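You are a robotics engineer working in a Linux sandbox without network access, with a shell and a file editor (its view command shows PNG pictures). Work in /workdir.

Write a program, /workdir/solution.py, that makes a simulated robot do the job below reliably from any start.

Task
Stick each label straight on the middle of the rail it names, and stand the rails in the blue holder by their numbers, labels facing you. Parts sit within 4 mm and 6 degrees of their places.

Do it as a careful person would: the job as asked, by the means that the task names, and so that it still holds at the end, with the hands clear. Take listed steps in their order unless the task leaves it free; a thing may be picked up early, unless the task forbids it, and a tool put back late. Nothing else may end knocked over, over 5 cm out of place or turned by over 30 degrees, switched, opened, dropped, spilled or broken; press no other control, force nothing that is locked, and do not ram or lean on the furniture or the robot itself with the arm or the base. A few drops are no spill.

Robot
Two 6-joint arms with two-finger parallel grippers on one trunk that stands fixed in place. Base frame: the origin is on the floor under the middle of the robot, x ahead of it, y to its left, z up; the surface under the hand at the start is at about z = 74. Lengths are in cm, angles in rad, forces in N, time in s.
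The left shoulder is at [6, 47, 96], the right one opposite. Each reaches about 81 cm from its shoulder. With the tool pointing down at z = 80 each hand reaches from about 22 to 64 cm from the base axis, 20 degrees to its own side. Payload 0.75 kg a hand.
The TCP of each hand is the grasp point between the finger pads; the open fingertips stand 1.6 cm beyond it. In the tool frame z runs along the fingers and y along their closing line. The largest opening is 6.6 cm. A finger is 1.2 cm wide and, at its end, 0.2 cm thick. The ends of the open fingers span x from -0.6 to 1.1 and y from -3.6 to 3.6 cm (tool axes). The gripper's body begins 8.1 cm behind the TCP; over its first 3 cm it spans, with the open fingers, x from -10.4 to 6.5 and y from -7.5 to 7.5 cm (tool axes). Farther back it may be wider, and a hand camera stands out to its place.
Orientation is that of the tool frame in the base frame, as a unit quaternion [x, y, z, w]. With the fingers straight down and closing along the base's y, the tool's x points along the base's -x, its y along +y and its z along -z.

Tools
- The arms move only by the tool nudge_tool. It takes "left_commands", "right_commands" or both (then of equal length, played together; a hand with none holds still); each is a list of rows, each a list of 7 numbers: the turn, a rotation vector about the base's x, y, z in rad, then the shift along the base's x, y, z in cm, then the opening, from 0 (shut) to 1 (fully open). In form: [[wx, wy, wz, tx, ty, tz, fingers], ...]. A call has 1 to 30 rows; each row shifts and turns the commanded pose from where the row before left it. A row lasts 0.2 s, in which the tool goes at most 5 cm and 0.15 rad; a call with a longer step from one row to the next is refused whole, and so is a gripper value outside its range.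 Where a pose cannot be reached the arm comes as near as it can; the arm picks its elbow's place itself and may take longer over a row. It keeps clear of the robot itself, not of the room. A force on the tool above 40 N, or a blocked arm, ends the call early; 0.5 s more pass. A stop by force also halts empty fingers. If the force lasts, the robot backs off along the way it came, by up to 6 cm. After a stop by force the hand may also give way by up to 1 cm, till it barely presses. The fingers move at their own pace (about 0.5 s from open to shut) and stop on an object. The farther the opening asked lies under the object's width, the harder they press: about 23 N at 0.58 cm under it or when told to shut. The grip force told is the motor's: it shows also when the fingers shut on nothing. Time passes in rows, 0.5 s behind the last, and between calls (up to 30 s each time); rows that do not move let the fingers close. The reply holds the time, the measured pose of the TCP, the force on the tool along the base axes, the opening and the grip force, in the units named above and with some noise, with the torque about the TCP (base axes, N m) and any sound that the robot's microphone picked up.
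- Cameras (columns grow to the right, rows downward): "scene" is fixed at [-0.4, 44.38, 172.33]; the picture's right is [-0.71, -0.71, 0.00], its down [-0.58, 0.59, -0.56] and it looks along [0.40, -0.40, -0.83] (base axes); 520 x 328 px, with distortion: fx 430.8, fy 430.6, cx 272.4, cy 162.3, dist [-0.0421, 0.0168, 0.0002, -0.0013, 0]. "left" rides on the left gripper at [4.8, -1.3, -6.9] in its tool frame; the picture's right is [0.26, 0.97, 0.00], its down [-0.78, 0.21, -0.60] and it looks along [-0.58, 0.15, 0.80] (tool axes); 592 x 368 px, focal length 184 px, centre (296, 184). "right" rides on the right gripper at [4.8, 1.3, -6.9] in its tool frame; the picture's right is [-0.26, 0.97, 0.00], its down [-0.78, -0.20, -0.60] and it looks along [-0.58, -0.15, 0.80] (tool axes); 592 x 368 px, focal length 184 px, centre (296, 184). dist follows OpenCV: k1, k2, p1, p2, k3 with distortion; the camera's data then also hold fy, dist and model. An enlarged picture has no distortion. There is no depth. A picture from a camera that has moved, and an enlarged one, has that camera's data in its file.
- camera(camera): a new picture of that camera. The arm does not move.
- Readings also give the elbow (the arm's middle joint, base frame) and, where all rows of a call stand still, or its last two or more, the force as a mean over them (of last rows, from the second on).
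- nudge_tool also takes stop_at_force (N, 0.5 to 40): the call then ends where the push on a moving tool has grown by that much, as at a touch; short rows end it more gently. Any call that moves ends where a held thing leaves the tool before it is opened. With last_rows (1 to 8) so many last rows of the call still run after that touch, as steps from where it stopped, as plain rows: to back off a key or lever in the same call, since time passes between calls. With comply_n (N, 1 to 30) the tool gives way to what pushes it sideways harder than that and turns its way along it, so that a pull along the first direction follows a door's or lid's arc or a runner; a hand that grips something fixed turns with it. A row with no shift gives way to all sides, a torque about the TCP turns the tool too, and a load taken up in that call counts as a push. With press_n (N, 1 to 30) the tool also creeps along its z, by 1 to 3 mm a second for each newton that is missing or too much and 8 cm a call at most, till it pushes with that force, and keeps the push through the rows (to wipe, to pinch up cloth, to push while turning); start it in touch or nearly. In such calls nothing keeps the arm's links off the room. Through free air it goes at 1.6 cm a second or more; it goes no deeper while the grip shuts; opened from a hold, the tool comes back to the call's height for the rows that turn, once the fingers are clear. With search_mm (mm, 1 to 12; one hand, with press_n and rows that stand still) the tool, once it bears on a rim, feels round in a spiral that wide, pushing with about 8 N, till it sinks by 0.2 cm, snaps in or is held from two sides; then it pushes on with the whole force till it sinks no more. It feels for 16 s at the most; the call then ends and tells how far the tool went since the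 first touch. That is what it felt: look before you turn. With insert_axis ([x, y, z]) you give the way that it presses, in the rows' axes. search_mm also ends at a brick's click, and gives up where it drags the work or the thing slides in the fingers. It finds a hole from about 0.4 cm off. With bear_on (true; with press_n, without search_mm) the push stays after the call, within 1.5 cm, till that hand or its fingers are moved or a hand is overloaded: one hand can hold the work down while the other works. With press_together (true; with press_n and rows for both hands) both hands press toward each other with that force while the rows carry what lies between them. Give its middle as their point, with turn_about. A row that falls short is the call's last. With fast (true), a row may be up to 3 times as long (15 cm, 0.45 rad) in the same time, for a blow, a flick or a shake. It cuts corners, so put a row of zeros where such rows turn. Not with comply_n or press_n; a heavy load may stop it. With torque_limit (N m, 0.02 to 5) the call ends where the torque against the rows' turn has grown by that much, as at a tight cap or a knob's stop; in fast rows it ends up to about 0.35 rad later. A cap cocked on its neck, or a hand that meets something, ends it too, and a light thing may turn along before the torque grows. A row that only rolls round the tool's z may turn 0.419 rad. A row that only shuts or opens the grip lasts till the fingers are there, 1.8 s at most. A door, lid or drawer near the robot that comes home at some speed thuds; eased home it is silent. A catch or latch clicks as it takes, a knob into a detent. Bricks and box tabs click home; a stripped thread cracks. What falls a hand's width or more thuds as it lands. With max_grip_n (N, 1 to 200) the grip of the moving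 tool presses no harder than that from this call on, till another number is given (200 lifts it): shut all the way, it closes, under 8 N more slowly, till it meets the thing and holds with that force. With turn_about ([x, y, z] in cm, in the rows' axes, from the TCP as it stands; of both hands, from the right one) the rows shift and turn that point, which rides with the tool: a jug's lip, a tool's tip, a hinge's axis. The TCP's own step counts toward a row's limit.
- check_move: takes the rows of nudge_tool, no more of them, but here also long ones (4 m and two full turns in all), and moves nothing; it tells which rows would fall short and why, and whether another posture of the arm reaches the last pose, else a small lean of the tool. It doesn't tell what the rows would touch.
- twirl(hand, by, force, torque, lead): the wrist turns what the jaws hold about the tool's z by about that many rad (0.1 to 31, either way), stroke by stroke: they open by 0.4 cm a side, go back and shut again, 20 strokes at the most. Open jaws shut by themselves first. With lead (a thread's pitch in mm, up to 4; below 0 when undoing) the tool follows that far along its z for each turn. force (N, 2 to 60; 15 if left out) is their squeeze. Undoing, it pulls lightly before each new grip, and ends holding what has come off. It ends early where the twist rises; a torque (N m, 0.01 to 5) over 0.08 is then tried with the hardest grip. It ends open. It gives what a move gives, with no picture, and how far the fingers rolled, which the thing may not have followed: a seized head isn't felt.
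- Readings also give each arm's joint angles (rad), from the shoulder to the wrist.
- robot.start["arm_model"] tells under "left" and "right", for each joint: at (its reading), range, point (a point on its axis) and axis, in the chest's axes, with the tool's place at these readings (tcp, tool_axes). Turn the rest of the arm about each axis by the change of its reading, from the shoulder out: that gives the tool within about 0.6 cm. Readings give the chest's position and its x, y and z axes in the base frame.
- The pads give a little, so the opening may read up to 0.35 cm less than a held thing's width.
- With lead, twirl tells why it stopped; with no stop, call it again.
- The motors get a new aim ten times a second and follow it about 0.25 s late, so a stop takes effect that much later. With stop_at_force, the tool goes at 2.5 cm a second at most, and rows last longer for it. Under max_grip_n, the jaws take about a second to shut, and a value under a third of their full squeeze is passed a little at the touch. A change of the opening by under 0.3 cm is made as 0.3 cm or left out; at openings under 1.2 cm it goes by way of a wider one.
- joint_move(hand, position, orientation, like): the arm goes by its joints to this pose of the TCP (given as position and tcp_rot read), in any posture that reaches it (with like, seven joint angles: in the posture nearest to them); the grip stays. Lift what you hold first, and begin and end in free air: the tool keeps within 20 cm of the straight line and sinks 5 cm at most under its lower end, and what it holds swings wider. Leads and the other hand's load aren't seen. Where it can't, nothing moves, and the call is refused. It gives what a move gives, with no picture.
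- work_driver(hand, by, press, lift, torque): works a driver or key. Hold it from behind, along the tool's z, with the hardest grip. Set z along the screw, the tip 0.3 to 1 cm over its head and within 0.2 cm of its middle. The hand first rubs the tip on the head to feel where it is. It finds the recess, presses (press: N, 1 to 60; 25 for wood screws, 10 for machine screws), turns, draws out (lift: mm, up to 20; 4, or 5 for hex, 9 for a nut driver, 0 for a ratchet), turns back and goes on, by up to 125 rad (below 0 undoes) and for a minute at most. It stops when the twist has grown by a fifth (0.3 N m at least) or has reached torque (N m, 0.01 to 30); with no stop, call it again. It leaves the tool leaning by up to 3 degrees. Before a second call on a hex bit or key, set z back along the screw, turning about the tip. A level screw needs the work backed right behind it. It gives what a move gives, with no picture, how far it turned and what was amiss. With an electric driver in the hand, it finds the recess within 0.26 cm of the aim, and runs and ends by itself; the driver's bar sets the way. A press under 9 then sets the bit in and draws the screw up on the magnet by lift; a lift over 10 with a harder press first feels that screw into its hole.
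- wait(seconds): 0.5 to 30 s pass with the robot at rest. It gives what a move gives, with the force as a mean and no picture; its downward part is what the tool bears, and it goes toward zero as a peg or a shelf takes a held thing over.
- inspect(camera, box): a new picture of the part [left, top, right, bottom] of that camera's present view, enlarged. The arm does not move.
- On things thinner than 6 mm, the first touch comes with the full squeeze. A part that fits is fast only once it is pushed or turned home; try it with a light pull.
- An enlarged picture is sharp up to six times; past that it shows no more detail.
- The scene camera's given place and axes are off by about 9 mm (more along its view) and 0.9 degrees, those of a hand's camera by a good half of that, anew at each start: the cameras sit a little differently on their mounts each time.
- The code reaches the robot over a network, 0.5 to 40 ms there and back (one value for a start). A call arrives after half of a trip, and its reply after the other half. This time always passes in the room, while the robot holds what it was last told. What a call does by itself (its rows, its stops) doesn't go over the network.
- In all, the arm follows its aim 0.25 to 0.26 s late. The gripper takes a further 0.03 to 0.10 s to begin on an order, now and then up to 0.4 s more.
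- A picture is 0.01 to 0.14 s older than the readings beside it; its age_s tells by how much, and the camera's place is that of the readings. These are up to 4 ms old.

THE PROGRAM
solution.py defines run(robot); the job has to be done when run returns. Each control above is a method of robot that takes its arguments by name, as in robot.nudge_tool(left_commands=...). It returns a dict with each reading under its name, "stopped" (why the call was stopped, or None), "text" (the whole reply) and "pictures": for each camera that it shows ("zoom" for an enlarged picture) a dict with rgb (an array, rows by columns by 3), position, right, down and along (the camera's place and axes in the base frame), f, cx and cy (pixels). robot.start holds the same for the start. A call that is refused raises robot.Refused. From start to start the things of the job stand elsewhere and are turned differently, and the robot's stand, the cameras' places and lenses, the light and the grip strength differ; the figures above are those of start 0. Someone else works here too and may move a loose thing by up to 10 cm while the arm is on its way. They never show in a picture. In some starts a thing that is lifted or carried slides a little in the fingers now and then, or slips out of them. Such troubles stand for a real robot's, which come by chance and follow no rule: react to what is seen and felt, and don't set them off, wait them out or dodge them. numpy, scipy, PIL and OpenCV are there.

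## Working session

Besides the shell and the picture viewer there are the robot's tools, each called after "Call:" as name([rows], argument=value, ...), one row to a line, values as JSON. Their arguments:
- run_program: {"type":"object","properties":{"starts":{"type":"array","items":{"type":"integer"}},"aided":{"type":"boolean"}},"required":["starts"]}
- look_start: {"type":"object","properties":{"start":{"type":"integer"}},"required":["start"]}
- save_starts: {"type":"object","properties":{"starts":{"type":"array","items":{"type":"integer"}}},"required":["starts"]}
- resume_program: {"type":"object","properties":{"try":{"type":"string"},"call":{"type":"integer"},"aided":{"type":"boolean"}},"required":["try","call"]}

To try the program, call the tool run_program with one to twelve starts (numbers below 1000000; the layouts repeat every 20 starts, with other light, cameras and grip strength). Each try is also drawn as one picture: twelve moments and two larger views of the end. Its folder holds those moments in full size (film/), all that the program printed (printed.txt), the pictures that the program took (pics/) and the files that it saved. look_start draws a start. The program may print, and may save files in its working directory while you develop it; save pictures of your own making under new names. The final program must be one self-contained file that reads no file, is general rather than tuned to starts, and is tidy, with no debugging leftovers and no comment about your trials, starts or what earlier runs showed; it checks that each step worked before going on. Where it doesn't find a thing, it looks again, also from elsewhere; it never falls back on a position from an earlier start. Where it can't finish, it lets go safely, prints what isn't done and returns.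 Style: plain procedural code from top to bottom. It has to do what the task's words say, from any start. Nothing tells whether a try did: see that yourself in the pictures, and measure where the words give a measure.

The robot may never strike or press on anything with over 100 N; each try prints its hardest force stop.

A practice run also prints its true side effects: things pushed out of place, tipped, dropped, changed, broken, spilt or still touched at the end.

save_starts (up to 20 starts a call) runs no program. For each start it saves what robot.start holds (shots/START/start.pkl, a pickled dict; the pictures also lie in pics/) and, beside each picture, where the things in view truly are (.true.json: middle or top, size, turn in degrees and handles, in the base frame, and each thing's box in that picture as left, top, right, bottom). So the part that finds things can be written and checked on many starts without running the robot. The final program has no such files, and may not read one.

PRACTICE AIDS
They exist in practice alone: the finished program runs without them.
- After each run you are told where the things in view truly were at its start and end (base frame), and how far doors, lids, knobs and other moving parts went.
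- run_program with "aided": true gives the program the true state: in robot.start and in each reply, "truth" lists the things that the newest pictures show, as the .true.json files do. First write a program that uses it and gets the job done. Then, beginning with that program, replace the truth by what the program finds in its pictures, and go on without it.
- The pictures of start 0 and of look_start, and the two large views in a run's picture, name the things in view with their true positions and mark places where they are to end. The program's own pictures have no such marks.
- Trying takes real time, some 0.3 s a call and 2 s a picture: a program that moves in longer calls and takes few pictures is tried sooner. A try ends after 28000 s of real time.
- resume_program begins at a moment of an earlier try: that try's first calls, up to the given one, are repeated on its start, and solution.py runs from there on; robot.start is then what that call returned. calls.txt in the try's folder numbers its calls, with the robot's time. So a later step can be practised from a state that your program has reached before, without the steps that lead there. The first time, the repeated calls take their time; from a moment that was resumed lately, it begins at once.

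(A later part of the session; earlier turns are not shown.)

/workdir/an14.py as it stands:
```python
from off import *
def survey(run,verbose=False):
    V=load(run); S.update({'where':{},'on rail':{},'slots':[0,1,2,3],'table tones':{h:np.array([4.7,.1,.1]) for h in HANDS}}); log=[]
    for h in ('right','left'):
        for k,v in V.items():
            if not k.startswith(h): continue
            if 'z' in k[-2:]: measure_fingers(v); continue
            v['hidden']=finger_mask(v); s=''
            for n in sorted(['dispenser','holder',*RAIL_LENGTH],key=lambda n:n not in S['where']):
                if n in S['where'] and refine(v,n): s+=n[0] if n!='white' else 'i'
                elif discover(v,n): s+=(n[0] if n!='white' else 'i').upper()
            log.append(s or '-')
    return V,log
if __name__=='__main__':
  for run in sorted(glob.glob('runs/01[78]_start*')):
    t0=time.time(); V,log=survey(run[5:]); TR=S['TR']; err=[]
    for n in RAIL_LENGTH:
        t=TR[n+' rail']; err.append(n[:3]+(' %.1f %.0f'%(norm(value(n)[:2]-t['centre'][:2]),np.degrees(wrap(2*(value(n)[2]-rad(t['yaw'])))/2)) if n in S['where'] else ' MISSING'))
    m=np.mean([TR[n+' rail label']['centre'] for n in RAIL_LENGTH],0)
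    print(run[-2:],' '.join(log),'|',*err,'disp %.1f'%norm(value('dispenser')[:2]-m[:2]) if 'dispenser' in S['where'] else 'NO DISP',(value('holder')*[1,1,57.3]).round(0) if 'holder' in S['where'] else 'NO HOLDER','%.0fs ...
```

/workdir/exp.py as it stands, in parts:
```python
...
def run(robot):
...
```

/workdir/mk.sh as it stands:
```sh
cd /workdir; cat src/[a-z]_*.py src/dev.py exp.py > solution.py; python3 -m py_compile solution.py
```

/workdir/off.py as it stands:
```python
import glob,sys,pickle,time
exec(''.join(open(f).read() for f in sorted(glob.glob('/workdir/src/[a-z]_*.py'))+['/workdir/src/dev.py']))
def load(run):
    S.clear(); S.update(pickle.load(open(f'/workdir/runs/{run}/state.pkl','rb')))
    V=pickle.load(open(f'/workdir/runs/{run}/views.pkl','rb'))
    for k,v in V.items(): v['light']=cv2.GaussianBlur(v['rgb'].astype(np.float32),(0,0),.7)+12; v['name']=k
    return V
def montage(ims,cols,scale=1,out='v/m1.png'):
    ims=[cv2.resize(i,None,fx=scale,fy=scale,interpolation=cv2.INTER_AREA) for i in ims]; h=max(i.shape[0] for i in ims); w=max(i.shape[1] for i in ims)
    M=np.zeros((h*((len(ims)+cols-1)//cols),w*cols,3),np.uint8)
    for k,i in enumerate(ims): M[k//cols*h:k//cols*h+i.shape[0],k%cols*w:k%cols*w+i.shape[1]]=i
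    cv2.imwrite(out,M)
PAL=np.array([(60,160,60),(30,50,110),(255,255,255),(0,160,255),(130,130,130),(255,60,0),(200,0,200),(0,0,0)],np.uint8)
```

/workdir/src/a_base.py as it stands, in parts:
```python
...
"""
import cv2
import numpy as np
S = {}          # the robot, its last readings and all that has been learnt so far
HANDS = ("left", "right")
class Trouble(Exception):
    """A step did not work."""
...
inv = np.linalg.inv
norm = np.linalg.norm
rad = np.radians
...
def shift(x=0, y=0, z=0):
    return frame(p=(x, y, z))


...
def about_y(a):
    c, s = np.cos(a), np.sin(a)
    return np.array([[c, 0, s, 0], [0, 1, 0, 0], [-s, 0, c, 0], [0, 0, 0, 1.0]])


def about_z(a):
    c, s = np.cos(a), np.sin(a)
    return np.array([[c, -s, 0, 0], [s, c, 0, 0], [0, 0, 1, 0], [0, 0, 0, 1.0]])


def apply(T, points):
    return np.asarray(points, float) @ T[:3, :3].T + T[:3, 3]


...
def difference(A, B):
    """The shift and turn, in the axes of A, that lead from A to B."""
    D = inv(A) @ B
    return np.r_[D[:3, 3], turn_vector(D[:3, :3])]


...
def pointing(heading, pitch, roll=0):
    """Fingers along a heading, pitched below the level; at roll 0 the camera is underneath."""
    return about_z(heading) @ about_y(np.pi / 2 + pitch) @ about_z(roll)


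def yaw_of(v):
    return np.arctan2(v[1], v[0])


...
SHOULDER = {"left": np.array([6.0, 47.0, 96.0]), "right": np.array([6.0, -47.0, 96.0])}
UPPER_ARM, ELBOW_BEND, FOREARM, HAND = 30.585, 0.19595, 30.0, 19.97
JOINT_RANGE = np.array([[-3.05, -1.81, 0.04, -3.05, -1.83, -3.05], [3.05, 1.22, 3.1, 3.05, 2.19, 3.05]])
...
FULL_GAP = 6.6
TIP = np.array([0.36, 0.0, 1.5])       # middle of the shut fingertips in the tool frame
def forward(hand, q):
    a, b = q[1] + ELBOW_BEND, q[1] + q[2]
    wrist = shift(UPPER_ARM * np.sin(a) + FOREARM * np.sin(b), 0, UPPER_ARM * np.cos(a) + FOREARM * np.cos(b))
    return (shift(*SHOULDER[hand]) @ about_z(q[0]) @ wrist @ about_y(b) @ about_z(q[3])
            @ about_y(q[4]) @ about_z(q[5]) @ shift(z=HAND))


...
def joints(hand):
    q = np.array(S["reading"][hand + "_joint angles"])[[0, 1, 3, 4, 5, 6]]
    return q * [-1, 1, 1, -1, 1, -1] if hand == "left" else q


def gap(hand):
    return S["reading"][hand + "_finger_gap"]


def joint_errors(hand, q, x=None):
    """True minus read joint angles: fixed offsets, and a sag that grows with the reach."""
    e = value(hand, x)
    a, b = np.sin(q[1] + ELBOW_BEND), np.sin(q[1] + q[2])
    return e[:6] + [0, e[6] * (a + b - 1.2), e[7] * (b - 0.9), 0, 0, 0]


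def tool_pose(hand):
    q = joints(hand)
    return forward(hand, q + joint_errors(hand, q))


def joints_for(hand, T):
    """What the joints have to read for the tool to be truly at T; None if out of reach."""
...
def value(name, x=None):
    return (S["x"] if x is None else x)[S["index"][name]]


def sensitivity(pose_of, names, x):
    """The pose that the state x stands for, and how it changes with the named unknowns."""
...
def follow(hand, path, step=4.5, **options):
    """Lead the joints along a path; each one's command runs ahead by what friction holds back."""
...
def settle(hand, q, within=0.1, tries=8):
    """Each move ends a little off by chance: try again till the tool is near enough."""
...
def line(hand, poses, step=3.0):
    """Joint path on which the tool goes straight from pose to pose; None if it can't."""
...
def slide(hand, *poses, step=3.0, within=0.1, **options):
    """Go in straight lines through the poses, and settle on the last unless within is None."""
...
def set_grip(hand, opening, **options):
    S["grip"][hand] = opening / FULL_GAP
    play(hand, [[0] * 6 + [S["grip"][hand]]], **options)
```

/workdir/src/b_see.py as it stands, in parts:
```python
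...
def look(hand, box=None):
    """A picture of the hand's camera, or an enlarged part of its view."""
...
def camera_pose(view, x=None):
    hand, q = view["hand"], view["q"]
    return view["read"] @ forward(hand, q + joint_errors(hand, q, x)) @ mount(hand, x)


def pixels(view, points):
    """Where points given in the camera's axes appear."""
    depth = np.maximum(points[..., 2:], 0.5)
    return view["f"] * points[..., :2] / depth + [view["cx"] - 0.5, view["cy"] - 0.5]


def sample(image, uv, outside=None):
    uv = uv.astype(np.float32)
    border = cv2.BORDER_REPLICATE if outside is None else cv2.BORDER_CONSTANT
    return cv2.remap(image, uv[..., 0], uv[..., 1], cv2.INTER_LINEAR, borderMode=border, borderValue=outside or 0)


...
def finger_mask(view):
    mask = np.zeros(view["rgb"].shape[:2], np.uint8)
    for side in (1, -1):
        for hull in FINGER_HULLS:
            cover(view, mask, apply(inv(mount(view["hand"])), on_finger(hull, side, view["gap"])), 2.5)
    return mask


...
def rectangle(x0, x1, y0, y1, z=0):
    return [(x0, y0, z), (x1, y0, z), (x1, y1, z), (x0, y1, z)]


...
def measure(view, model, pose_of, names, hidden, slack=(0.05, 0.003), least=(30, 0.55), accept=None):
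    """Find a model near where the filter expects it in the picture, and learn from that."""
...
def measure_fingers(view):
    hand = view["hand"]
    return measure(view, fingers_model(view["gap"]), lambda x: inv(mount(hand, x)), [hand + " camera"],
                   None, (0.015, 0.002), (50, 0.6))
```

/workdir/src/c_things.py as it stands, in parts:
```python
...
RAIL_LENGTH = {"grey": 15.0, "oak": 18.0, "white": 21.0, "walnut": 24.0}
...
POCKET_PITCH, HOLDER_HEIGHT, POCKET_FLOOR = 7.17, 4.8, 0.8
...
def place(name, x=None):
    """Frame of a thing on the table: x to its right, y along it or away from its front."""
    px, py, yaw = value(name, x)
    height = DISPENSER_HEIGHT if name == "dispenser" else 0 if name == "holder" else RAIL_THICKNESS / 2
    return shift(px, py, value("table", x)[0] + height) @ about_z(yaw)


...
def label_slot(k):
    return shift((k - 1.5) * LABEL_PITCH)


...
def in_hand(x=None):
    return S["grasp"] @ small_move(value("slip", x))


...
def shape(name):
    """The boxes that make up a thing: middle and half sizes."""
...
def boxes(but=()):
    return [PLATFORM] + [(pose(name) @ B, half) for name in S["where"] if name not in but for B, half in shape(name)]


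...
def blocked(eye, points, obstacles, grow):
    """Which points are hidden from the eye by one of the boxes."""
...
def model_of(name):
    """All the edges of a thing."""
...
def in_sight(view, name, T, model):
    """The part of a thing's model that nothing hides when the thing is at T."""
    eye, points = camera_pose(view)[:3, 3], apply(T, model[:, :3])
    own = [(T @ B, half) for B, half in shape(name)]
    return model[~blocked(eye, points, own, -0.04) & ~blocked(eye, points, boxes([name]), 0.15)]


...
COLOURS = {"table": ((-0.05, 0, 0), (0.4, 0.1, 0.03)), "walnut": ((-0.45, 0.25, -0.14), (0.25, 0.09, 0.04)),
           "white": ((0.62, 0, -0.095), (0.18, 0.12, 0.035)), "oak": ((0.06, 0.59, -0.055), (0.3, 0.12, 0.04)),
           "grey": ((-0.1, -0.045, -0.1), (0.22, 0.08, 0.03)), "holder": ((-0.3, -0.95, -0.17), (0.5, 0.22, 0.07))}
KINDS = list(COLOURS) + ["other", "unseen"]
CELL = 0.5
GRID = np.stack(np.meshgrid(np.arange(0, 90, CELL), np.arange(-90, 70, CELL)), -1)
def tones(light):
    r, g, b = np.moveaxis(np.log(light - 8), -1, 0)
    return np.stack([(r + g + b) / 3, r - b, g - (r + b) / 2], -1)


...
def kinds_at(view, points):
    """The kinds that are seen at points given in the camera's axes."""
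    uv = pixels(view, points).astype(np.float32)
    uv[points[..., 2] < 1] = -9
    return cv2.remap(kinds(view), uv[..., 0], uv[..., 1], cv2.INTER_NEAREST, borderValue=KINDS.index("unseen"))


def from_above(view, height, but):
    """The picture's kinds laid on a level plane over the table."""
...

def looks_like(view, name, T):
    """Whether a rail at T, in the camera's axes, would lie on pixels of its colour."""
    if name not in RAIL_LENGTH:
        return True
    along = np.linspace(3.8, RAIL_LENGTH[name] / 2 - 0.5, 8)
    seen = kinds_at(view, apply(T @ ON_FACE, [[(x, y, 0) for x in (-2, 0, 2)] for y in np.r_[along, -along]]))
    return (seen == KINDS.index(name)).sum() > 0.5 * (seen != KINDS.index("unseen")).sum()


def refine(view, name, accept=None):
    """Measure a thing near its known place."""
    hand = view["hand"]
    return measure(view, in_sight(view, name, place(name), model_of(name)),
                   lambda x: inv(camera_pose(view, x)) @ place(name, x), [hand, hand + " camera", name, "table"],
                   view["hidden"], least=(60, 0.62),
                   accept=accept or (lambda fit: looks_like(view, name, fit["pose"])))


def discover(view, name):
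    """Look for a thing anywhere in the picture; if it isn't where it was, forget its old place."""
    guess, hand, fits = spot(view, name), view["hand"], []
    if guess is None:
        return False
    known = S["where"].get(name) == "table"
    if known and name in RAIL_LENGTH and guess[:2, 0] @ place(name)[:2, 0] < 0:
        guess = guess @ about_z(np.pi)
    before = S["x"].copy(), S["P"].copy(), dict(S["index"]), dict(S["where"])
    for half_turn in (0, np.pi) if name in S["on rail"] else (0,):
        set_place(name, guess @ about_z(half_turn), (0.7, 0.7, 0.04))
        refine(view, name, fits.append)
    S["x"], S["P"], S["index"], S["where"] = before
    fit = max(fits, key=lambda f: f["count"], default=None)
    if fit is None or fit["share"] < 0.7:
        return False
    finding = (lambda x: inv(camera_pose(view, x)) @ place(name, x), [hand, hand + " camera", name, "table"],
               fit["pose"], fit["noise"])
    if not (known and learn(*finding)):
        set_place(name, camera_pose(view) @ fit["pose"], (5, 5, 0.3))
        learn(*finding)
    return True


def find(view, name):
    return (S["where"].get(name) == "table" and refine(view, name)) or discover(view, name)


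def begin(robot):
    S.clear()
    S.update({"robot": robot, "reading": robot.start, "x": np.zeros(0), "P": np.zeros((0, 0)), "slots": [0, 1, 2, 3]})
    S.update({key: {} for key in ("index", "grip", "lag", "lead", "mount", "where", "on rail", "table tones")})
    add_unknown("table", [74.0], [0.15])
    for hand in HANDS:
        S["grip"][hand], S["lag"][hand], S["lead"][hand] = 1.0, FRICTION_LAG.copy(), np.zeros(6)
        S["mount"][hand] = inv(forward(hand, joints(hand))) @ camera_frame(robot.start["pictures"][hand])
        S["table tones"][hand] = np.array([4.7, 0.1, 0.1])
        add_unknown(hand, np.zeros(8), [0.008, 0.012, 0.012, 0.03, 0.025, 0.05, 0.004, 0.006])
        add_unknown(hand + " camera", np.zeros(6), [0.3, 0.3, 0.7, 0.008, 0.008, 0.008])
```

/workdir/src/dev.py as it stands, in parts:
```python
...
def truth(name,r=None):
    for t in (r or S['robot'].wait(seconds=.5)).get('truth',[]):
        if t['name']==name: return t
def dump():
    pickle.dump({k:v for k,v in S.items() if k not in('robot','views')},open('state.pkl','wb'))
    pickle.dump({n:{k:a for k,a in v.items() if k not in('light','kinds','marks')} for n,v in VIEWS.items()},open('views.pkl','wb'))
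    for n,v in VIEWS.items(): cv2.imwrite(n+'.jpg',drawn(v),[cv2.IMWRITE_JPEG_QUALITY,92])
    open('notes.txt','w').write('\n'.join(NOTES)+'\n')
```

```bash
cd /workdir; python3 - <<'EOF'
c=open('src/c_things.py').read()
i=c.index('def looks_like('); j=c.index('def discover(')
c=c[:i]+'''def looks_like(view, name, T):
    """Whether the ends of a thing at T, in the camera's axes, would lie on pixels of its colour."""
    if name == "holder":
        kind, points = name, [(x, y, HOLDER_HEIGHT) for x in (11, 12, 13, 14) for y in (-1.6, 1.6)]
    elif name == "dispenser":
        kind, points = "white", [(x, y, 0) for x in (8, 9, 10, 11) for y in (4, 5, 6, 7.5)]
    else:
        kind, points = name, [(x, RAIL_LENGTH[name] / 2 - y, 0.9) for x in (-2, 0, 2) for y in (0.6, 1.4, 2.2, 3.5)]
    points = apply(T, np.r_[points, np.multiply(points, (1, -1, 1) if name in RAIL_LENGTH else (-1, 1, 1))])
    C = camera_pose(view)
    seen = kinds_at(view, points[None])[0][~blocked(C[:3, 3], apply(C, points), boxes([name]), 0.3)]
    return (seen == KINDS.index(kind)).sum() >= 0.75 * (seen != KINDS.index("unseen")).sum()


def refine(view, name, fits=None):
    """Measure a thing near its known place; given a list, only put the fit in there."""
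    def accept(fit):
        alike = looks_like(view, name, fit["pose"])
        if alike and fits is not None:
            fits.append(fit)
        return alike and fits is None

    hand, way = view["hand"], camera_pose(view)[:3, 3] - place(name)[:3, 3]
    return way[2] > 0.45 * norm(way) and measure(
        view, in_sight(view, name, place(name), model_of(name)), lambda x: inv(camera_pose(view, x)) @ place(name, x),
        [hand, hand + " camera", name, "table"], view["hidden"], least=(60, 0.62), accept=accept)


'''+c[j:]
c=c.replace("refine(view, name, fits.append)","refine(view, name, fits)")
open('src/c_things.py','w').write(c)
s=open('an14.py').read()
s=s.replace("""            v['hidden']=finger_mask(v); s=''""","""            v['hidden']=finger_mask(v); s=''; GV.append(v)""").replace("def survey(run,verbose=False):\n","GV=[]\ndef survey(run,verbose=False):\n    GV.clear()\n")
s=s.replace("""if __name__=='__main__':
""","""if __name__=='__main__':
  ims=[]
""").replace("""    m=np.mean(""","""    g=np.zeros(GRID.shape[:2]); o=g.copy()
    for v in GV: p=from_above(v,0,()); g+=p==0; o+=(p!=0)&(p!=7)
    ims.append(np.uint8(np.dstack([o*40,g*60,o*60]).clip(0,255)).transpose(1,0,2)[::-1,::-1].copy())
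    S['green'],S['other']=g,o; pickle.dump(dict(S),open(f'v/sv{run[-2:]}.pkl','wb'))
    m=np.mean(""")+"  montage(ims,5,1)\n"
open('an14.py','w').write(s)
EOF
python3 an14.py | cut -c1-170
```

```text
20 DHG dhg dhgW dhg hwO howI hgoiw oiw | gre 0.6 0 oak 0.4 -0 whi 0.4 -1 wal 0.4 0 disp 0.5 [ 42.  -8. -90.] 10s
21 DHGW hgw dhgwO dhgw gowI oiw hgoiw oiw | gre 0.2 0 oak 0.3 -0 whi 0.2 -0 wal 0.7 0 disp 0.1 [ 42. -23. -90.] 9s
22 HG hgW hgwOI hgwD oiw oiw hgoiw - | gre 0.9 -0 oak 0.8 -0 whi 0.8 1 wal 0.7 -0 disp 1.4 [ 46. -24. -90.] 10s
23 DGW gwH dhgwO dhg owI hoiw hgoiw o | gre 0.1 -1 oak 0.2 0 whi 0.2 -0 wal 0.1 0 disp 0.2 [ 52. -23. -90.] 9s
24 DHG hg dhgO dhg GoIW oiw hgoiw oI | gre 0.7 -0 oak 0.9 -1 whi 0.8 -0 wal 0.8 0 disp 0.7 [ 41. -13. -90.] 11s
25 DHG hg dhgOW dg gowI hoiw goiw oiw | gre 0.3 0 oak 0.3 0 whi 0.3 -0 wal 0.3 -0 disp 0.3 [ 42. -13. -90.] 10s
26 HGW hgw hgwO hgwD owI oiw goiw oiw | gre 0.3 0 oak 0.2 0 whi 0.2 0 wal 0.3 0 disp 0.5 [ 42. -18. -90.] 10s
27 HG hgW hgwOI gD goiw hoiw hgoiw oiw | gre 0.3 0 oak 0.3 -0 whi 0.2 -0 wal 0.3 -0 disp 0.4 [ 52. -23. -90.] 10s
28 DHG hg hgO dg goIW hoiw hgoiw o | gre 0.6 -1 oak 0.3 -1 whi 0.1 -1 wal 0.4 0 disp 0.9 [ 46. -13. -91.] 12s
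29 DHOW hwI hoIwG dhgw oiw oiw oiw o | gre 0.2 0 oak 0.2 1 whi 0.3 1 wal 0.2 -0 disp 0.3 [ 42. -28. -90.] 11s
30 DHGOW hgowI dhgo hiw dhg goiw hgw hgoiw hiw iw | gre 0.3 1 oak 0.2 -0 whi 0.2 0 wal 0.3 0 disp 0.5 [ 42. -13. -90.] 12s
31 HGOW howI hgoiw hoiw hgowD goiw hgoiw oiw hoiw oi | gre 0.2 -0 oak 0.2 -0 whi 0.3 -1 wal 0.3 -1 disp 0.5 [ 42. -28. -90.] 10s
32 DHGW hgwOI dhgoiw dhow dh goiw hgow hgoiw how oiw | gre 0.2 -1 oak 0.2 0 whi 0.2 0 wal 0.1 -1 disp 0.4 [ 47. -13. -90.] 11s
33 HGOW hgowI hgoiw hgiwD dhg ow Goiw hgoiw hgiw ow | gre 0.6 1 oak 0.4 1 whi 0.6 0 wal 0.5 1 disp 0.7 [ 52. -17. -90.] 12s
34 DHG hgOIW dhgoiw dhgow dhg goiw dhgow hgoiw hgoiw oiw | gre 0.3 0 oak 0.3 0 whi 0.4 1 wal 1.1 1 disp 0.5 [ 52. -13. -90.] 10s
35 HG hgOIW hgowD dhw dg hgoiw hgow hgoiw hoiw hoiw | gre 0.3 -0 oak 0.3 0 whi 0.3 -0 wal 0.4 -1 disp 0.7 [ 52.  -8. -90.] 11s
36 DGO goHI dhgo dhgo dhg hgoiW dhgow hgoiw hoiw oi | gre 0.5 -1 oak 0.4 -0 whi 0.4 -1 wal 0.7 -0 disp 0.6 [ 47.  -9. -91.] 10s
37 DHGW hgwOI hgoiw dhoiw dhgw goiw hgoiw hoiw hoiw oi | gre 0.4 1 oak 0.5 0 whi 0.7 0 wal 0.5 1 disp 0.6 [ 47. -23. -90.] 9s
38 HGW hwOI hgoiw hoiwD dhgoiw goiw hgoiw hgoiw hoiw oi | gre 0.2 -1 oak 0.4 -1 whi 0.7 -1 wal 0.3 -1 disp 0.6 [ 47. -23. -91.] 9s
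39 DHGW hgwOI hgoiw dhoiw dg goiw hoiw hgoiw hoiw oiw | gre 0.2 -0 oak 0.2 0 whi 0.1 1 wal 0.3 1 disp 0.4 [ 52. -23. -90.] 9s
```

View /workdir/v/m1.png

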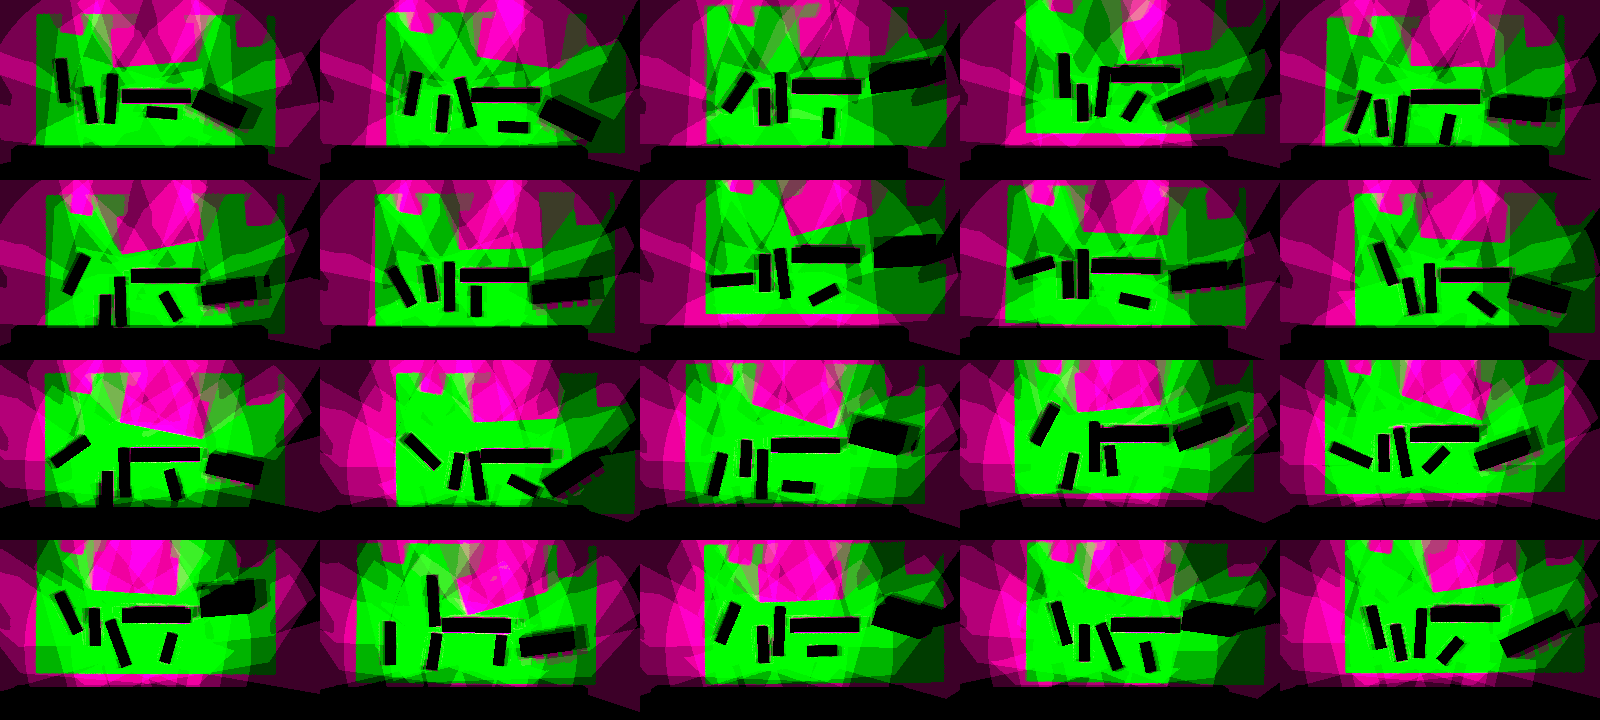

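```bash
cd /workdir; cat > src/d_room.py <<'EOF'


# ---------------------------------------------------------------- keeping clear

# balls (x, y, z, radius) that fill a shut finger, the hand and a label held by its end
FINGER_BALLS = np.array([(0.05, 0.1, 1.4, 0.2), (0.7, 0.1, 1.4, 0.2), (-0.2, 0.3, 0.5, 0.3), (0.8, 0.35, 0.5, 0.35),
                         (-0.4, 0.5, -0.6, 0.45), (0.8, 0.6, -0.6, 0.55), (-0.7, 0.8, -2, 0.7), (0.9, 1, -2, 0.9),
                         (-1, 1.3, -4, 1.2), (1.5, 1.4, -4, 1.4), (-1.3, 1.6, -6.3, 1.6), (1.3, 1.6, -6.3, 1.6)])
HAND_BALLS = np.array([(x, y, -9.4, 1.7) for x in (-1, 1.2) for y in (-6.2, -3.7, -1.2, 1.2, 3.7, 6.2)]
                      + [(5.4, -1.3, -7.7, 1.6), (5.4, 1.3, -7.7, 1.6), (-8.6, 0, -11.9, 2.9), (-4.8, 0, -13, 2.4),
                         (0, 0, -12.5, 3.2), (0, 0, -16, 3.6), (0, 0, -20, 3.8)])
LABEL_BALLS = np.array([(x, 0, z, 0.6) for x in (-1.2, 0.4, 2) for z in (2.6, 4.4, 6.2)])
CLUTTER_TOP = 101.0
WRIST_BEND = 0.25       # the wrist is kept this far from straight, where the robot can't steer it


def map_table(views):
    """From several pictures: how far each cell is from the table's rim, and from unknown things on it."""
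    plans = np.array([from_above(view, 0, ()) for view in views])
    green = cv2.morphologyEx(np.uint8((plans == KINDS.index("table")).any(0)), cv2.MORPH_OPEN, np.ones((5, 5)))
    _, parts, sizes, _ = cv2.connectedComponentsWithStats(green)
    top = np.zeros_like(green)
    cv2.fillConvexPoly(top, cv2.convexHull(cv2.findNonZero(np.uint8(parts == 1 + sizes[1:, 4].argmax()))), 1)
    clutter = top * (1 - green) * (plans != KINDS.index("unseen")).any(0)
    clutter = cv2.morphologyEx(clutter, cv2.MORPH_OPEN, np.ones((9, 9)))
    S["to rim"], S["to clutter"] = (cv2.distanceTransform(m, cv2.DIST_L2, 5) * CELL for m in (top, 1 - clutter))


def on_map(name, points):
    cells = np.clip(np.rint((points[:, :2] - GRID[0, 0]) / CELL).astype(int), 0, np.array(GRID.shape[1::-1]) - 1)
    return S[name][cells[:, 1], cells[:, 0]]


def rail_balls(name, T):
    end = RAIL_LENGTH[name] / 2 - 0.7
    middles = apply(T, [(x, y, 0) for x in (-2.05, 0, 2.05) for y in np.linspace(-end, end, int(end) + 2)])
    return np.c_[middles, np.full(len(middles), 0.9)]


def room(but=(), more=()):
    """The boxes to keep clear of, stacked for room_around."""
    frames, halves = zip(*boxes(but), *more)
    return inv(np.array(frames)), np.array(halves)


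def room_around(balls, obstacles):
    """Each ball's distance from the boxes and from the unknown things."""
    frames, halves = obstacles
    points = balls[:, :3]
    out = np.abs(points @ frames[:, :3, :3].transpose(0, 2, 1) + frames[:, None, :3, 3]) - halves[:, None]
    to_boxes = (norm(np.maximum(out, 0), axis=2) + np.minimum(out.max(2), 0)).min(0)
    return np.minimum(to_boxes, np.maximum(on_map("to clutter", points), points[:, 2] - CLUTTER_TOP)) - balls[:, 3]


def clearance(hand, q, obstacles, opening, load=None):
    """How near the arm, and the balls that it carries, come to anything.  The fingers' ends may be at the table."""
    q = q + joint_errors(hand, q)
    T, shoulder = forward(hand, q), SHOULDER[hand]
    finger = FINGER_BALLS + (0, opening / 2, 0, 0)
    tool = np.vstack([finger, finger * (1, -1, 1, 1), HAND_BALLS] + ([] if load is None else [load]))
    tool[:, :3] = apply(T, tool[:, :3])
    elbow = apply(shift(*shoulder) @ about_z(q[0]) @ about_y(q[1] + ELBOW_BEND), (0, 0, UPPER_ARM))
    forearm = np.c_[np.linspace(elbow, apply(T, (0, 0, -HAND)), 6), np.full(6, 3.6)]
    trunk = np.vstack([np.c_[np.linspace(shoulder, elbow, 7)[:6], [4.5, 4, 3.5, 3, 3, 3]], (*shoulder[:2], 87, 7)])
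    to_self = norm(tool[:, None, :3] - trunk[:, :3], axis=2) - tool[:, 3:] - trunk[:, 3]
    body = tool[2 * len(finger):2 * len(finger) + len(HAND_BALLS)]
    return min(room_around(np.vstack([tool, forearm]), obstacles).min(), to_self.min(),
               (body[:, 2] - body[:, 3]).min() - value("table")[0], tool[:, 2].min() - value("table")[0] + 1.5)


def reach(hand, T):
    """Joint readings for a pose at which the arm works well; None if there are none."""
    q = joints_for(hand, T)
    return q if q is not None and q[4] > WRIST_BEND and q[2] > 0.55 and max(abs(q[3]), abs(q[5])) < 2.97 else None


def passage(hand, poses, obstacles, opening, load=None, step=2.5):
    """The least clearance on the straight way through the poses; -9 if the arm can't go that way."""
    ends = [reach(hand, T) for T in poses]
    path = None if any(q is None for q in ends) else line(hand, poses, step)
    if path is None or any(q[4] < WRIST_BEND for q in path):
        return -9
    return min(clearance(hand, q, obstacles, opening, load) for q in ends[:1] + path)


def held_by(hand):
    return [name for name, where in S["where"].items() if where == hand]


def route(hand, goal, margin):
    """A joint path to a pose that keeps clear of everything, rising over things where needed."""
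    held = held_by(hand)
    load = rail_balls(held[0], in_hand()) if held else LABEL_BALLS if S["label in hand"] and hand == "right" else None
    obstacles, opening = room(held), max(gap(hand), S["grip"][hand] * FULL_GAP)
    start, end = joints(hand), joints_for(hand, goal)
    if end is None:
        return None
    ends = [(forward(hand, q), clearance(hand, q, obstacles, opening, load)) for q in (start, end)]

    def clear(path):
        for q in path:
            T = forward(hand, q)
            needed = min([margin] + [near - 0.3 + 0.1 * norm(T[:3, 3] - E[:3, 3]) for E, near in ends])
            if q[4] < min(WRIST_BEND, start[4] - 0.05) or clearance(hand, q, obstacles, opening, load) < needed:
                return False
        return True

    def by_joints(*stops):
        return [q for a, b in zip(stops, stops[1:])
                for q in np.linspace(a, b, int(np.abs((b - a) * (50, 50, 40, 20, 25, 12)).max() / 2.5) + 2)[1:]]

    here = tool_pose(hand)
    rises = sorted(((a, b) for a in (0, 4, 8, 14, 20) for b in (0, 4, 8, 14, 20)), key=sum)
    for a, b in rises if held else ():
        path = line(hand, [here, shift(z=a) @ here, shift(z=b) @ goal, goal], 2.5)
        if path and clear(path):
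            return path
    for a, b in rises:
        up, down = line(hand, [here, shift(z=a) @ here]), line(hand, [shift(z=b) @ goal] * 2 + [goal])
        if up and down and clear(path := up + by_joints(up[-1], down[0]) + down):
            return path
    chance = np.random.default_rng(0)
    for _ in range(300):
        stops = [q + chance.normal((0, -0.3, -0.1, 0, 0.2, 0), (0.2, 0.2, 0.2, 0.3, 0.3, 0.3)) for q in (start, end)]
        stops = np.clip(stops, JOINT_RANGE[0] + 0.1, JOINT_RANGE[1] - 0.1)
        if clear(stops) and clear(path := by_joints(start, *stops, end)):
            return path
    return None


def travel(hand, goal, within=0.4, margin=2.0):
    path = route(hand, goal, margin)
    if path is None:
        raise Trouble(f"the {hand} arm finds no free way")
    if not follow(hand, path, 2.6 if held_by(hand) else 4.5):
        raise Trouble(f"the {hand} arm was stopped on its way")
    settle(hand, path[-1], within)
EOF
python3 - <<'EOF'
c=open('/workdir/src/c_things.py').read()
c=c.replace('''    S.update({"robot": robot, "reading": robot.start, "x": np.zeros(0), "P": np.zeros((0, 0)), "slots": [0, 1, 2, 3]})
''','''    S.update({"robot": robot, "reading": robot.start, "x": np.zeros(0), "P": np.zeros((0, 0)), "slots": [0, 1, 2, 3],
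              "label in hand": None, "to clutter": np.where(GRID[..., 0] < 50, 50 - GRID[..., 0], 0)})
''')
open('/workdir/src/c_things.py','w').write(c)
EOF
cat > src/e_survey.py <<'EOF'


# ---------------------------------------------------------------- looking round

# TCP (y toward the arm's own side), heading toward the middle, pitch and roll in degrees
LOOKOUTS = [((32, 15, 106), 20, 92, 0), ((36, 10, 104), 0, 92, -90), ((38, 33, 104), 0, 88, -90),
            ((40, 25, 104), 15, 75, 0), ((32, 47, 106), 0, 92, 0)]
MORE_LOOKOUTS = [((40, 55, 104), 0, 80, -90), ((34, 8, 100), 60, 85, 0), ((34, 25, 100), 0, 108, 0),
                 ((42, 40, 105), 10, 68, 0), ((42, 10, 104), 25, 72, 0), ((34, 30, 100), 30, 95, 90)]
FINGER_BOX = (148, 92, 444, 276)
THINGS = ("holder", "dispenser", *RAIL_LENGTH)
NUMERALS = {1: [[(0.15, 0.72), (0.52, 0.92), (0.52, 0.08)], [(0.12, 0.08), (0.92, 0.08)]],
            2: [[(0.14, 0.72), (0.27, 0.9), (0.7, 0.9), (0.84, 0.7), (0.66, 0.48), (0.14, 0.08), (0.9, 0.08)]],
            3: [[(0.14, 0.75), (0.3, 0.92), (0.7, 0.92), (0.83, 0.72), (0.6, 0.53), (0.38, 0.53), (0.7, 0.5),
                 (0.86, 0.28), (0.7, 0.08), (0.28, 0.08), (0.1, 0.25)]],
            4: [[(0.7, 0.02), (0.7, 0.93), (0.1, 0.29), (0.98, 0.29)]]}


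def lookout(hand, where, heading, pitch, roll):
    side = 1 if hand == "left" else -1
    return shift(where[0], side * where[1], where[2]) @ pointing(-side * rad(heading), rad(pitch), -side * rad(roll))


def park(hand):
    travel(hand, lookout(hand, *LOOKOUTS[-1]), 1.5)


def take_turn(hand):
    """The arms work one at a time: the other one waits over its own side."""
    if S.get("working") not in (hand, None):
        park(S["working"])
    S["working"] = hand


def scan(view, names):
    """Measure the named things in a picture, the known ones first; returns those that it shows."""
    return [name for name in sorted(names, key=lambda n: n not in S["where"]) if find(view, name)]


def survey():
    """Find everything, and learn on the way how the arms and cameras really sit."""
    for hand in HANDS:
        park(hand)
    views = []
    for lookouts in (LOOKOUTS, MORE_LOOKOUTS):
        for hand in ("right", "left"):
            for k, stand in enumerate(lookouts):
                if lookouts is MORE_LOOKOUTS and len(S["where"]) == len(THINGS):
                    break
                take_turn(hand)
                travel(hand, lookout(hand, *stand), 1.5)
                if k < 4:
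                    set_grip(hand, (3.5, FULL_GAP)[k % 2])
                    measure_fingers(look(hand, FINGER_BOX))
                    set_grip(hand, FULL_GAP)
                views.append(look(hand))
                scan(views[-1], THINGS)
    missing = [name for name in THINGS if name not in S["where"]]
    if "holder" in missing or "dispenser" in missing:
        raise Trouble("can't find the " + " or the ".join(missing))
    map_table(views)


def viewpoints(hand, point, distance):
    """Free poses from which the camera looks down at a point, the best first."""
    radial, obstacles = yaw_of(point - SHOULDER[hand]), room()
    load = LABEL_BALLS if S["label in hand"] and hand == "right" else None
    for pitch in (95, 80, 65):
        for heading, roll in ((0, 0), (0, 90), (0, -90), (45, 0), (-45, 0), (45, 90), (-45, -90)):
            T = shift(*point) @ pointing(radial + rad(heading), rad(pitch), rad(roll)) @ shift(z=-distance)
            q = reach(hand, T)
            if q is not None and clearance(hand, q, obstacles, FULL_GAP, load) > 3:
                yield T


def search(name, hands):
    """Look for a thing that isn't where it was: from over its last place, then from all the lookouts."""
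    last = place(name)[:3, 3] if name in S["index"] else np.array([35.0, 0, 75])
    stands = [(hand, T) for hand in hands for T in list(viewpoints(hand, last, 24))[:2]]
    stands += [(hand, lookout(hand, *stand)) for hand in hands for stand in LOOKOUTS + MORE_LOOKOUTS]
    for hand, T in stands:
        take_turn(hand)
        travel(hand, T, 1.5)
        view = look(hand)
        if discover(view, name):
            scan(view, [other for other, where in S["where"].items() if where == "table" and other != name])
            return
    raise Trouble(f"can't find the {name}")


def doubt(name):
    """Allow for a thing having shifted a little."""
    i = S["index"][name]
    S["P"][i, i] += np.diag(np.square((0.5, 0.5, 0.04)))


def sight(hand, name):
    """Measure a thing afresh; True if the picture fixes its place well."""
    doubt(name)
    view = look(hand)
    if not find(view, name):
        return False
    _, H = sensitivity(lambda x: inv(camera_pose(view, x)) @ place(name, x), [hand, hand + " camera", name], S["x"])
    return np.diag(H @ S["P"] @ H.T)[:2].max() < 0.15 ** 2


def best_match(cost):
    """The one-to-one pairing of rows with columns that costs least."""
    return min(permutations(range(len(cost))), key=lambda p: sum(row[k] for row, k in zip(cost, p)))


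def label_patch(view, T, area):
    """The tones in a part of the label that lies at T."""
    x, y = np.meshgrid(np.linspace(*area[:2], 24), np.linspace(*area[2:], 32))
    return tones(sample(view["light"], pixels(view, apply(inv(camera_pose(view)) @ T, np.dstack([x, y, 0 * x])))))


def read_labels(views):
    """Which rail each label names, by its swatch, and which number it bears."""
    numerals = []
    for strokes in NUMERALS.values():
        canvas = np.zeros((32, 24), np.uint8)
        cv2.polylines(canvas, [np.int32(np.multiply(s, (24, 32))) for s in strokes], False, 255, 4)
        numerals.append(cv2.GaussianBlur(np.float32(canvas), (0, 0), 1.5).ravel())
    colour_cost, number_cost = np.zeros((4, 4)), np.zeros((4, 4))
    for k in range(4):
        T = place("dispenser") @ label_slot(k)
        clear = [view for view in views if (kinds_at(view, apply(
            inv(camera_pose(view)) @ T, [rectangle(-2, 2, 1, 3)])) != KINDS.index("unseen")).all()]
        if not clear:
            return False
        for view in clear:
            paper = np.median(label_patch(view, T, (-1.9, -1.7, -2.5, 2.5)), axis=(0, 1))
            swatch = np.median(label_patch(view, T, (0.3, 1.4, 1.4, 2.4)), axis=(0, 1)) - paper
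            colour_cost[k] += [norm((swatch + COLOURS["white"][0] - COLOURS[name][0]) * (1, 2, 2))
                               for name in RAIL_LENGTH]
            ink = -label_patch(view, T, (-1.62, -0.3, 1.1, 2.78))[..., 0].ravel()
            number_cost[k] -= np.corrcoef(ink, numerals)[0, 1:]
    names = [list(RAIL_LENGTH)[k] for k in best_match(colour_cost)]
    S["slot"] = {name: k for k, name in enumerate(names)}
    S["number"] = {name: k + 1 for name, k in zip(names, best_match(number_cost))}
    say(colour_cost.round(1).tolist(), number_cost.round(1).tolist(), S["number"])  # DEV
    return True


def study_labels():
    """Look closely at the labels from several sides, which also trues up the right arm."""
    take_turn("right")
    views = []
    for heading, pitch, roll, distance in ((0, 95, 0, 14), (35, 70, 0, 14), (-35, 75, 90, 14), (10, 75, 90, 9),
                                           (-35, 75, 0, 14), (0, 85, 0, 20), (0, 85, -90, 18), (0, 70, 0, 20)):
        T = place("dispenser") @ pointing(rad(90 + heading), rad(pitch), rad(roll)) @ shift(-2, 0, -distance)
        if passage("right", [T, T], room(), FULL_GAP) > 2:
            travel("right", T, 1.0)
            before, view = place("dispenser"), look("right")
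            if not find(view, "dispenser"):
                search("dispenser", ["right"])
            views = views + [view] if norm(difference(before, place("dispenser"))[:2]) < 1.5 else []
            if len(views) >= 3 and read_labels(views):
                return
    if not read_labels(views):
        raise Trouble("can't read the labels")
EOF
sed -i 's/^import cv2$/from itertools import permutations, product\n\nimport cv2/' src/a_base.py
cat >> src/dev.py <<'EOF'
def say(*a): print(f"[{S['reading']['time']:.0f}s #{DEV['n']}]",*a)
def show(n,h='right'):
    r=S['reading']; say(n,tool_pose(h)[:3,3].round(2),r[h+'_ft_force'],'gap',r[h+'_finger_gap'],r[h+'_grip_force'],r['stopped'] or '',{k:v for k,v in r.items() if 'sound' in k or 'short' in k or 'heard' in k} or '')
def tell(name):
    t=truth(name); say('  truth',name,t and (t['centre'],t['yaw'],t['tilt'],t['foot_top_z']))
EOF
cat > exp.py <<'EOF'
def grasp_at(name,y,pitch,roll=0): return shift(0,y,0)@pointing(-np.pi/2,rad(pitch),roll)@shift(*-TIP)
def run(robot):
    begin(robot)
    try:
        survey(); say(value('left')*57,value('right')*57); study_labels(); say(value('right')*57)
        h='left'; name='walnut'; take_turn(h)
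        for y in (0,4,7,10.5):
            for G in [about_z(f)@grasp_at(name,y,p,r) for p in (90,80,100,70) for r in (0,np.pi) for f in (0,np.pi)]:
                T=place(name)@G
                if passage(h,[shift(z=5)@T,T],room([name]),6.6)>.5: break
            else: print('none'); continue
            travel(h,shift(z=5)@T); say(sight(h,name)); slide(h,shift(z=2)@place(name)@G); say(sight(h,name)); slide(h,place(name)@G,within=.15); show('down',h)
            set_grip(h,0); show('shut',h); tell(name+' rail'); slide(h,shift(z=5)@tool_pose(h),within=None); show('up',h); look(h); tell(name+' rail'); robot.wait(seconds=5); tell(name+' rail')
            slide(h,shift(z=.1)@place(name)@G,within=None); set_grip(h,6.6); slide(h,shift(z=5)@tool_pose(h),within=None); look(h); tell(name+' rail'); say(sight(h,name))
    finally: dump()
EOF
bash mk.sh
```

```text
(no output)
```

Call:
run_program(starts=[26], aided=true)

```text
start 26: the program ran to its end; ended at 209 s after 166 calls; force stops 0; side effects: none; picture: runs/019_start26/film.png
truly, at the start (base frame, cm): walnut rail middle [36.2, 4.8, 74.9], turned -90.0 degrees; walnut rail label middle [29.6, -52.8, 81.6], turned -85.0 degrees; white rail middle [36.4, 28.5, 74.9], turned -61.0 degrees; white rail label middle [28.5, -40.8, 81.6], turned -85.0 degrees; oak rail middle [37.9, 14.4, 74.9], turned -82.0 degrees; oak rail label middle [30.2, -58.8, 81.6], turned -85.0 degrees; grey rail middle [29.2, -8.7, 74.9], turned -91.0 degrees; grey rail label middle [29.1, -46.8, 81.6], turned -85.0 degrees; labelling leaflet middle [64.7, -21.1, 87.3], turned -89.0 degrees
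truly, at the end (base frame, cm): walnut rail middle [36.8, 4.5, 74.9], turned -91.0 degrees; walnut rail label middle [29.6, -52.8, 81.6], turned -85.0 degrees; white rail middle [36.4, 28.5, 74.9], turned -61.0 degrees; white rail label middle [28.5, -40.8, 81.6], turned -85.0 degrees; oak rail middle [37.9, 14.4, 74.9], turned -82.0 degrees; oak rail label middle [30.2, -58.8, 81.6], turned -85.0 degrees; grey rail middle [29.2, -8.7, 74.9], turned -91.0 degrees; grey rail label middle [29.1, -46.8, 81.6], turned -85.0 degrees; part label dispenser middle [33.5, -49.4, 77.7], turned -85.0 degrees; labelling leaflet middle [64.7, -21.1, 87.3], turned -89.0 degrees; ribbon box middle [75.0, 24.0, 76.5], turned -100.0 degrees
.2, 4.0, 2.3, 2.1], [1.8, 3.0, 3.4, 0.5], [3.9, 0.3, 3.9, 2.8]] [[-0.8, -1.6, -1.2, 0.0], [0.3, 0.2, -0.4, -2.5], [-2.6, -1.4, -0.7, 0.1], [-0.8, -1.5, -2.6, -0.4]] {'white': 2, 'grey': 4, 'walnut': 1, 'oak': 3}
[91s #21] [-0.601 -0.511  0.32   3.439 -0.881  0.71   0.074 -0.036]
[109s #22] True
[112s #23] True
[113s #23] down [35.76  5.08 76.6 ] [1.2, -0.8, 2.7] gap 6.59 0.0  
[114s #23] shut [35.76  5.08 76.6 ] [0.3, -0.4, 3.7] gap 5.44 22.0  
[114s #23]   truth walnut rail ([36.2, 4.9, 74.9], -90.0, 0, [74.0, 75.8])
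[116s #23] up [35.6   5.24 80.65] [1.7, -0.8, -5.1] gap 5.44 21.5  
[116s #24]   truth walnut rail ([36.1, 5.1, 79.0], -90.0, 1, [78.1, 80.0])
[116s #24]   truth walnut rail ([36.1, 5.1, 79.0], -90.0, 1, [78.1, 80.0])
[127s #25]   truth walnut rail ([36.3, 4.6, 74.9], -90.0, 0, [74.0, 75.8])
[127s #26] True
[131s #27] True
[139s #28] True
[143s #28] down [39.87  4.8  76.83] [-4.4, 5.3, 0.3] gap 6.55 0.0  
[144s #28] shut [39.86  4.7  76.88] [-2.9, 3.1, -0.2] gap 5.44 22.2  
[144s #28]   truth walnut rail ([36.4, 4.6, 74.9], -90.0, 0, [74.0, 75.8])
[146s #28] up [39.82  4.76 81.04] [0.7, -1.2, -6.3] gap 5.44 22.0  
[146s #29]   truth walnut rail ([36.3, 4.6, 79.2], -90.0, 1, [78.1, 80.2])
[146s #29]   truth walnut rail ([36.3, 4.6, 79.2], -90.0, 1, [78.1, 80.2])
[156s #30]   truth walnut rail ([36.5, 4.6, 74.9], -91.0, 0, [74.0, 75.8])
[156s #31] True
[161s #32] True
[165s #33] True
[168s #33] down [43.36  4.78 76.66] [-5.4, 5.7, -0.2] gap 6.55 0.0  
[170s #33] shut [43.52  4.8  76.99] [-7.9, 8.8, -0.2] gap 5.44 21.6  
[170s #33]   truth walnut rail ([36.6, 4.6, 75.1], -90.0, 1, [74.0, 76.1])
[172s #33] up [43.35  4.93 80.73] [0.8, -0.6, -5.0] gap 5.47 21.5  
[172s #34]   truth walnut rail ([36.7, 4.7, 77.3], -90.0, 12, [74.0, 80.6])
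[172s #34]   truth walnut rail ([36.7, 4.7, 77.3], -90.0, 12, [74.0, 80.6])
[182s #35]   truth walnut rail ([36.6, 4.6, 74.9], -91.0, 0, [74.0, 75.8])
[182s #36] True
[187s #37] True
[191s #38] True
[194s #38] down [46.68  4.61 76.51] [-3.3, 2.6, -2.5] gap 6.55 0.0  
[195s #38] shut [46.68  4.61 76.51] [-3.1, 3.6, 0.8] gap 5.44 22.0  
[195s #38]   truth walnut rail ([36.6, 4.6, 74.9], -91.0, 0, [74.0, 75.8])
[197s #38] up [46.66  4.63 80.61] [1.7, -1.2, -4.2] gap 5.47 22.2  
[197s #39]   truth walnut rail ([36.8, 4.5, 77.1], -91.0, 11, [74.0, 80.2])
[197s #39]   truth walnut rail ([36.8, 4.5, 77.1], -91.0, 11, [74.0, 80.3])
[208s #40]   truth walnut rail ([36.8, 4.5, 74.9], -91.0, 0, [74.0, 75.8])
[208s #41] True
```

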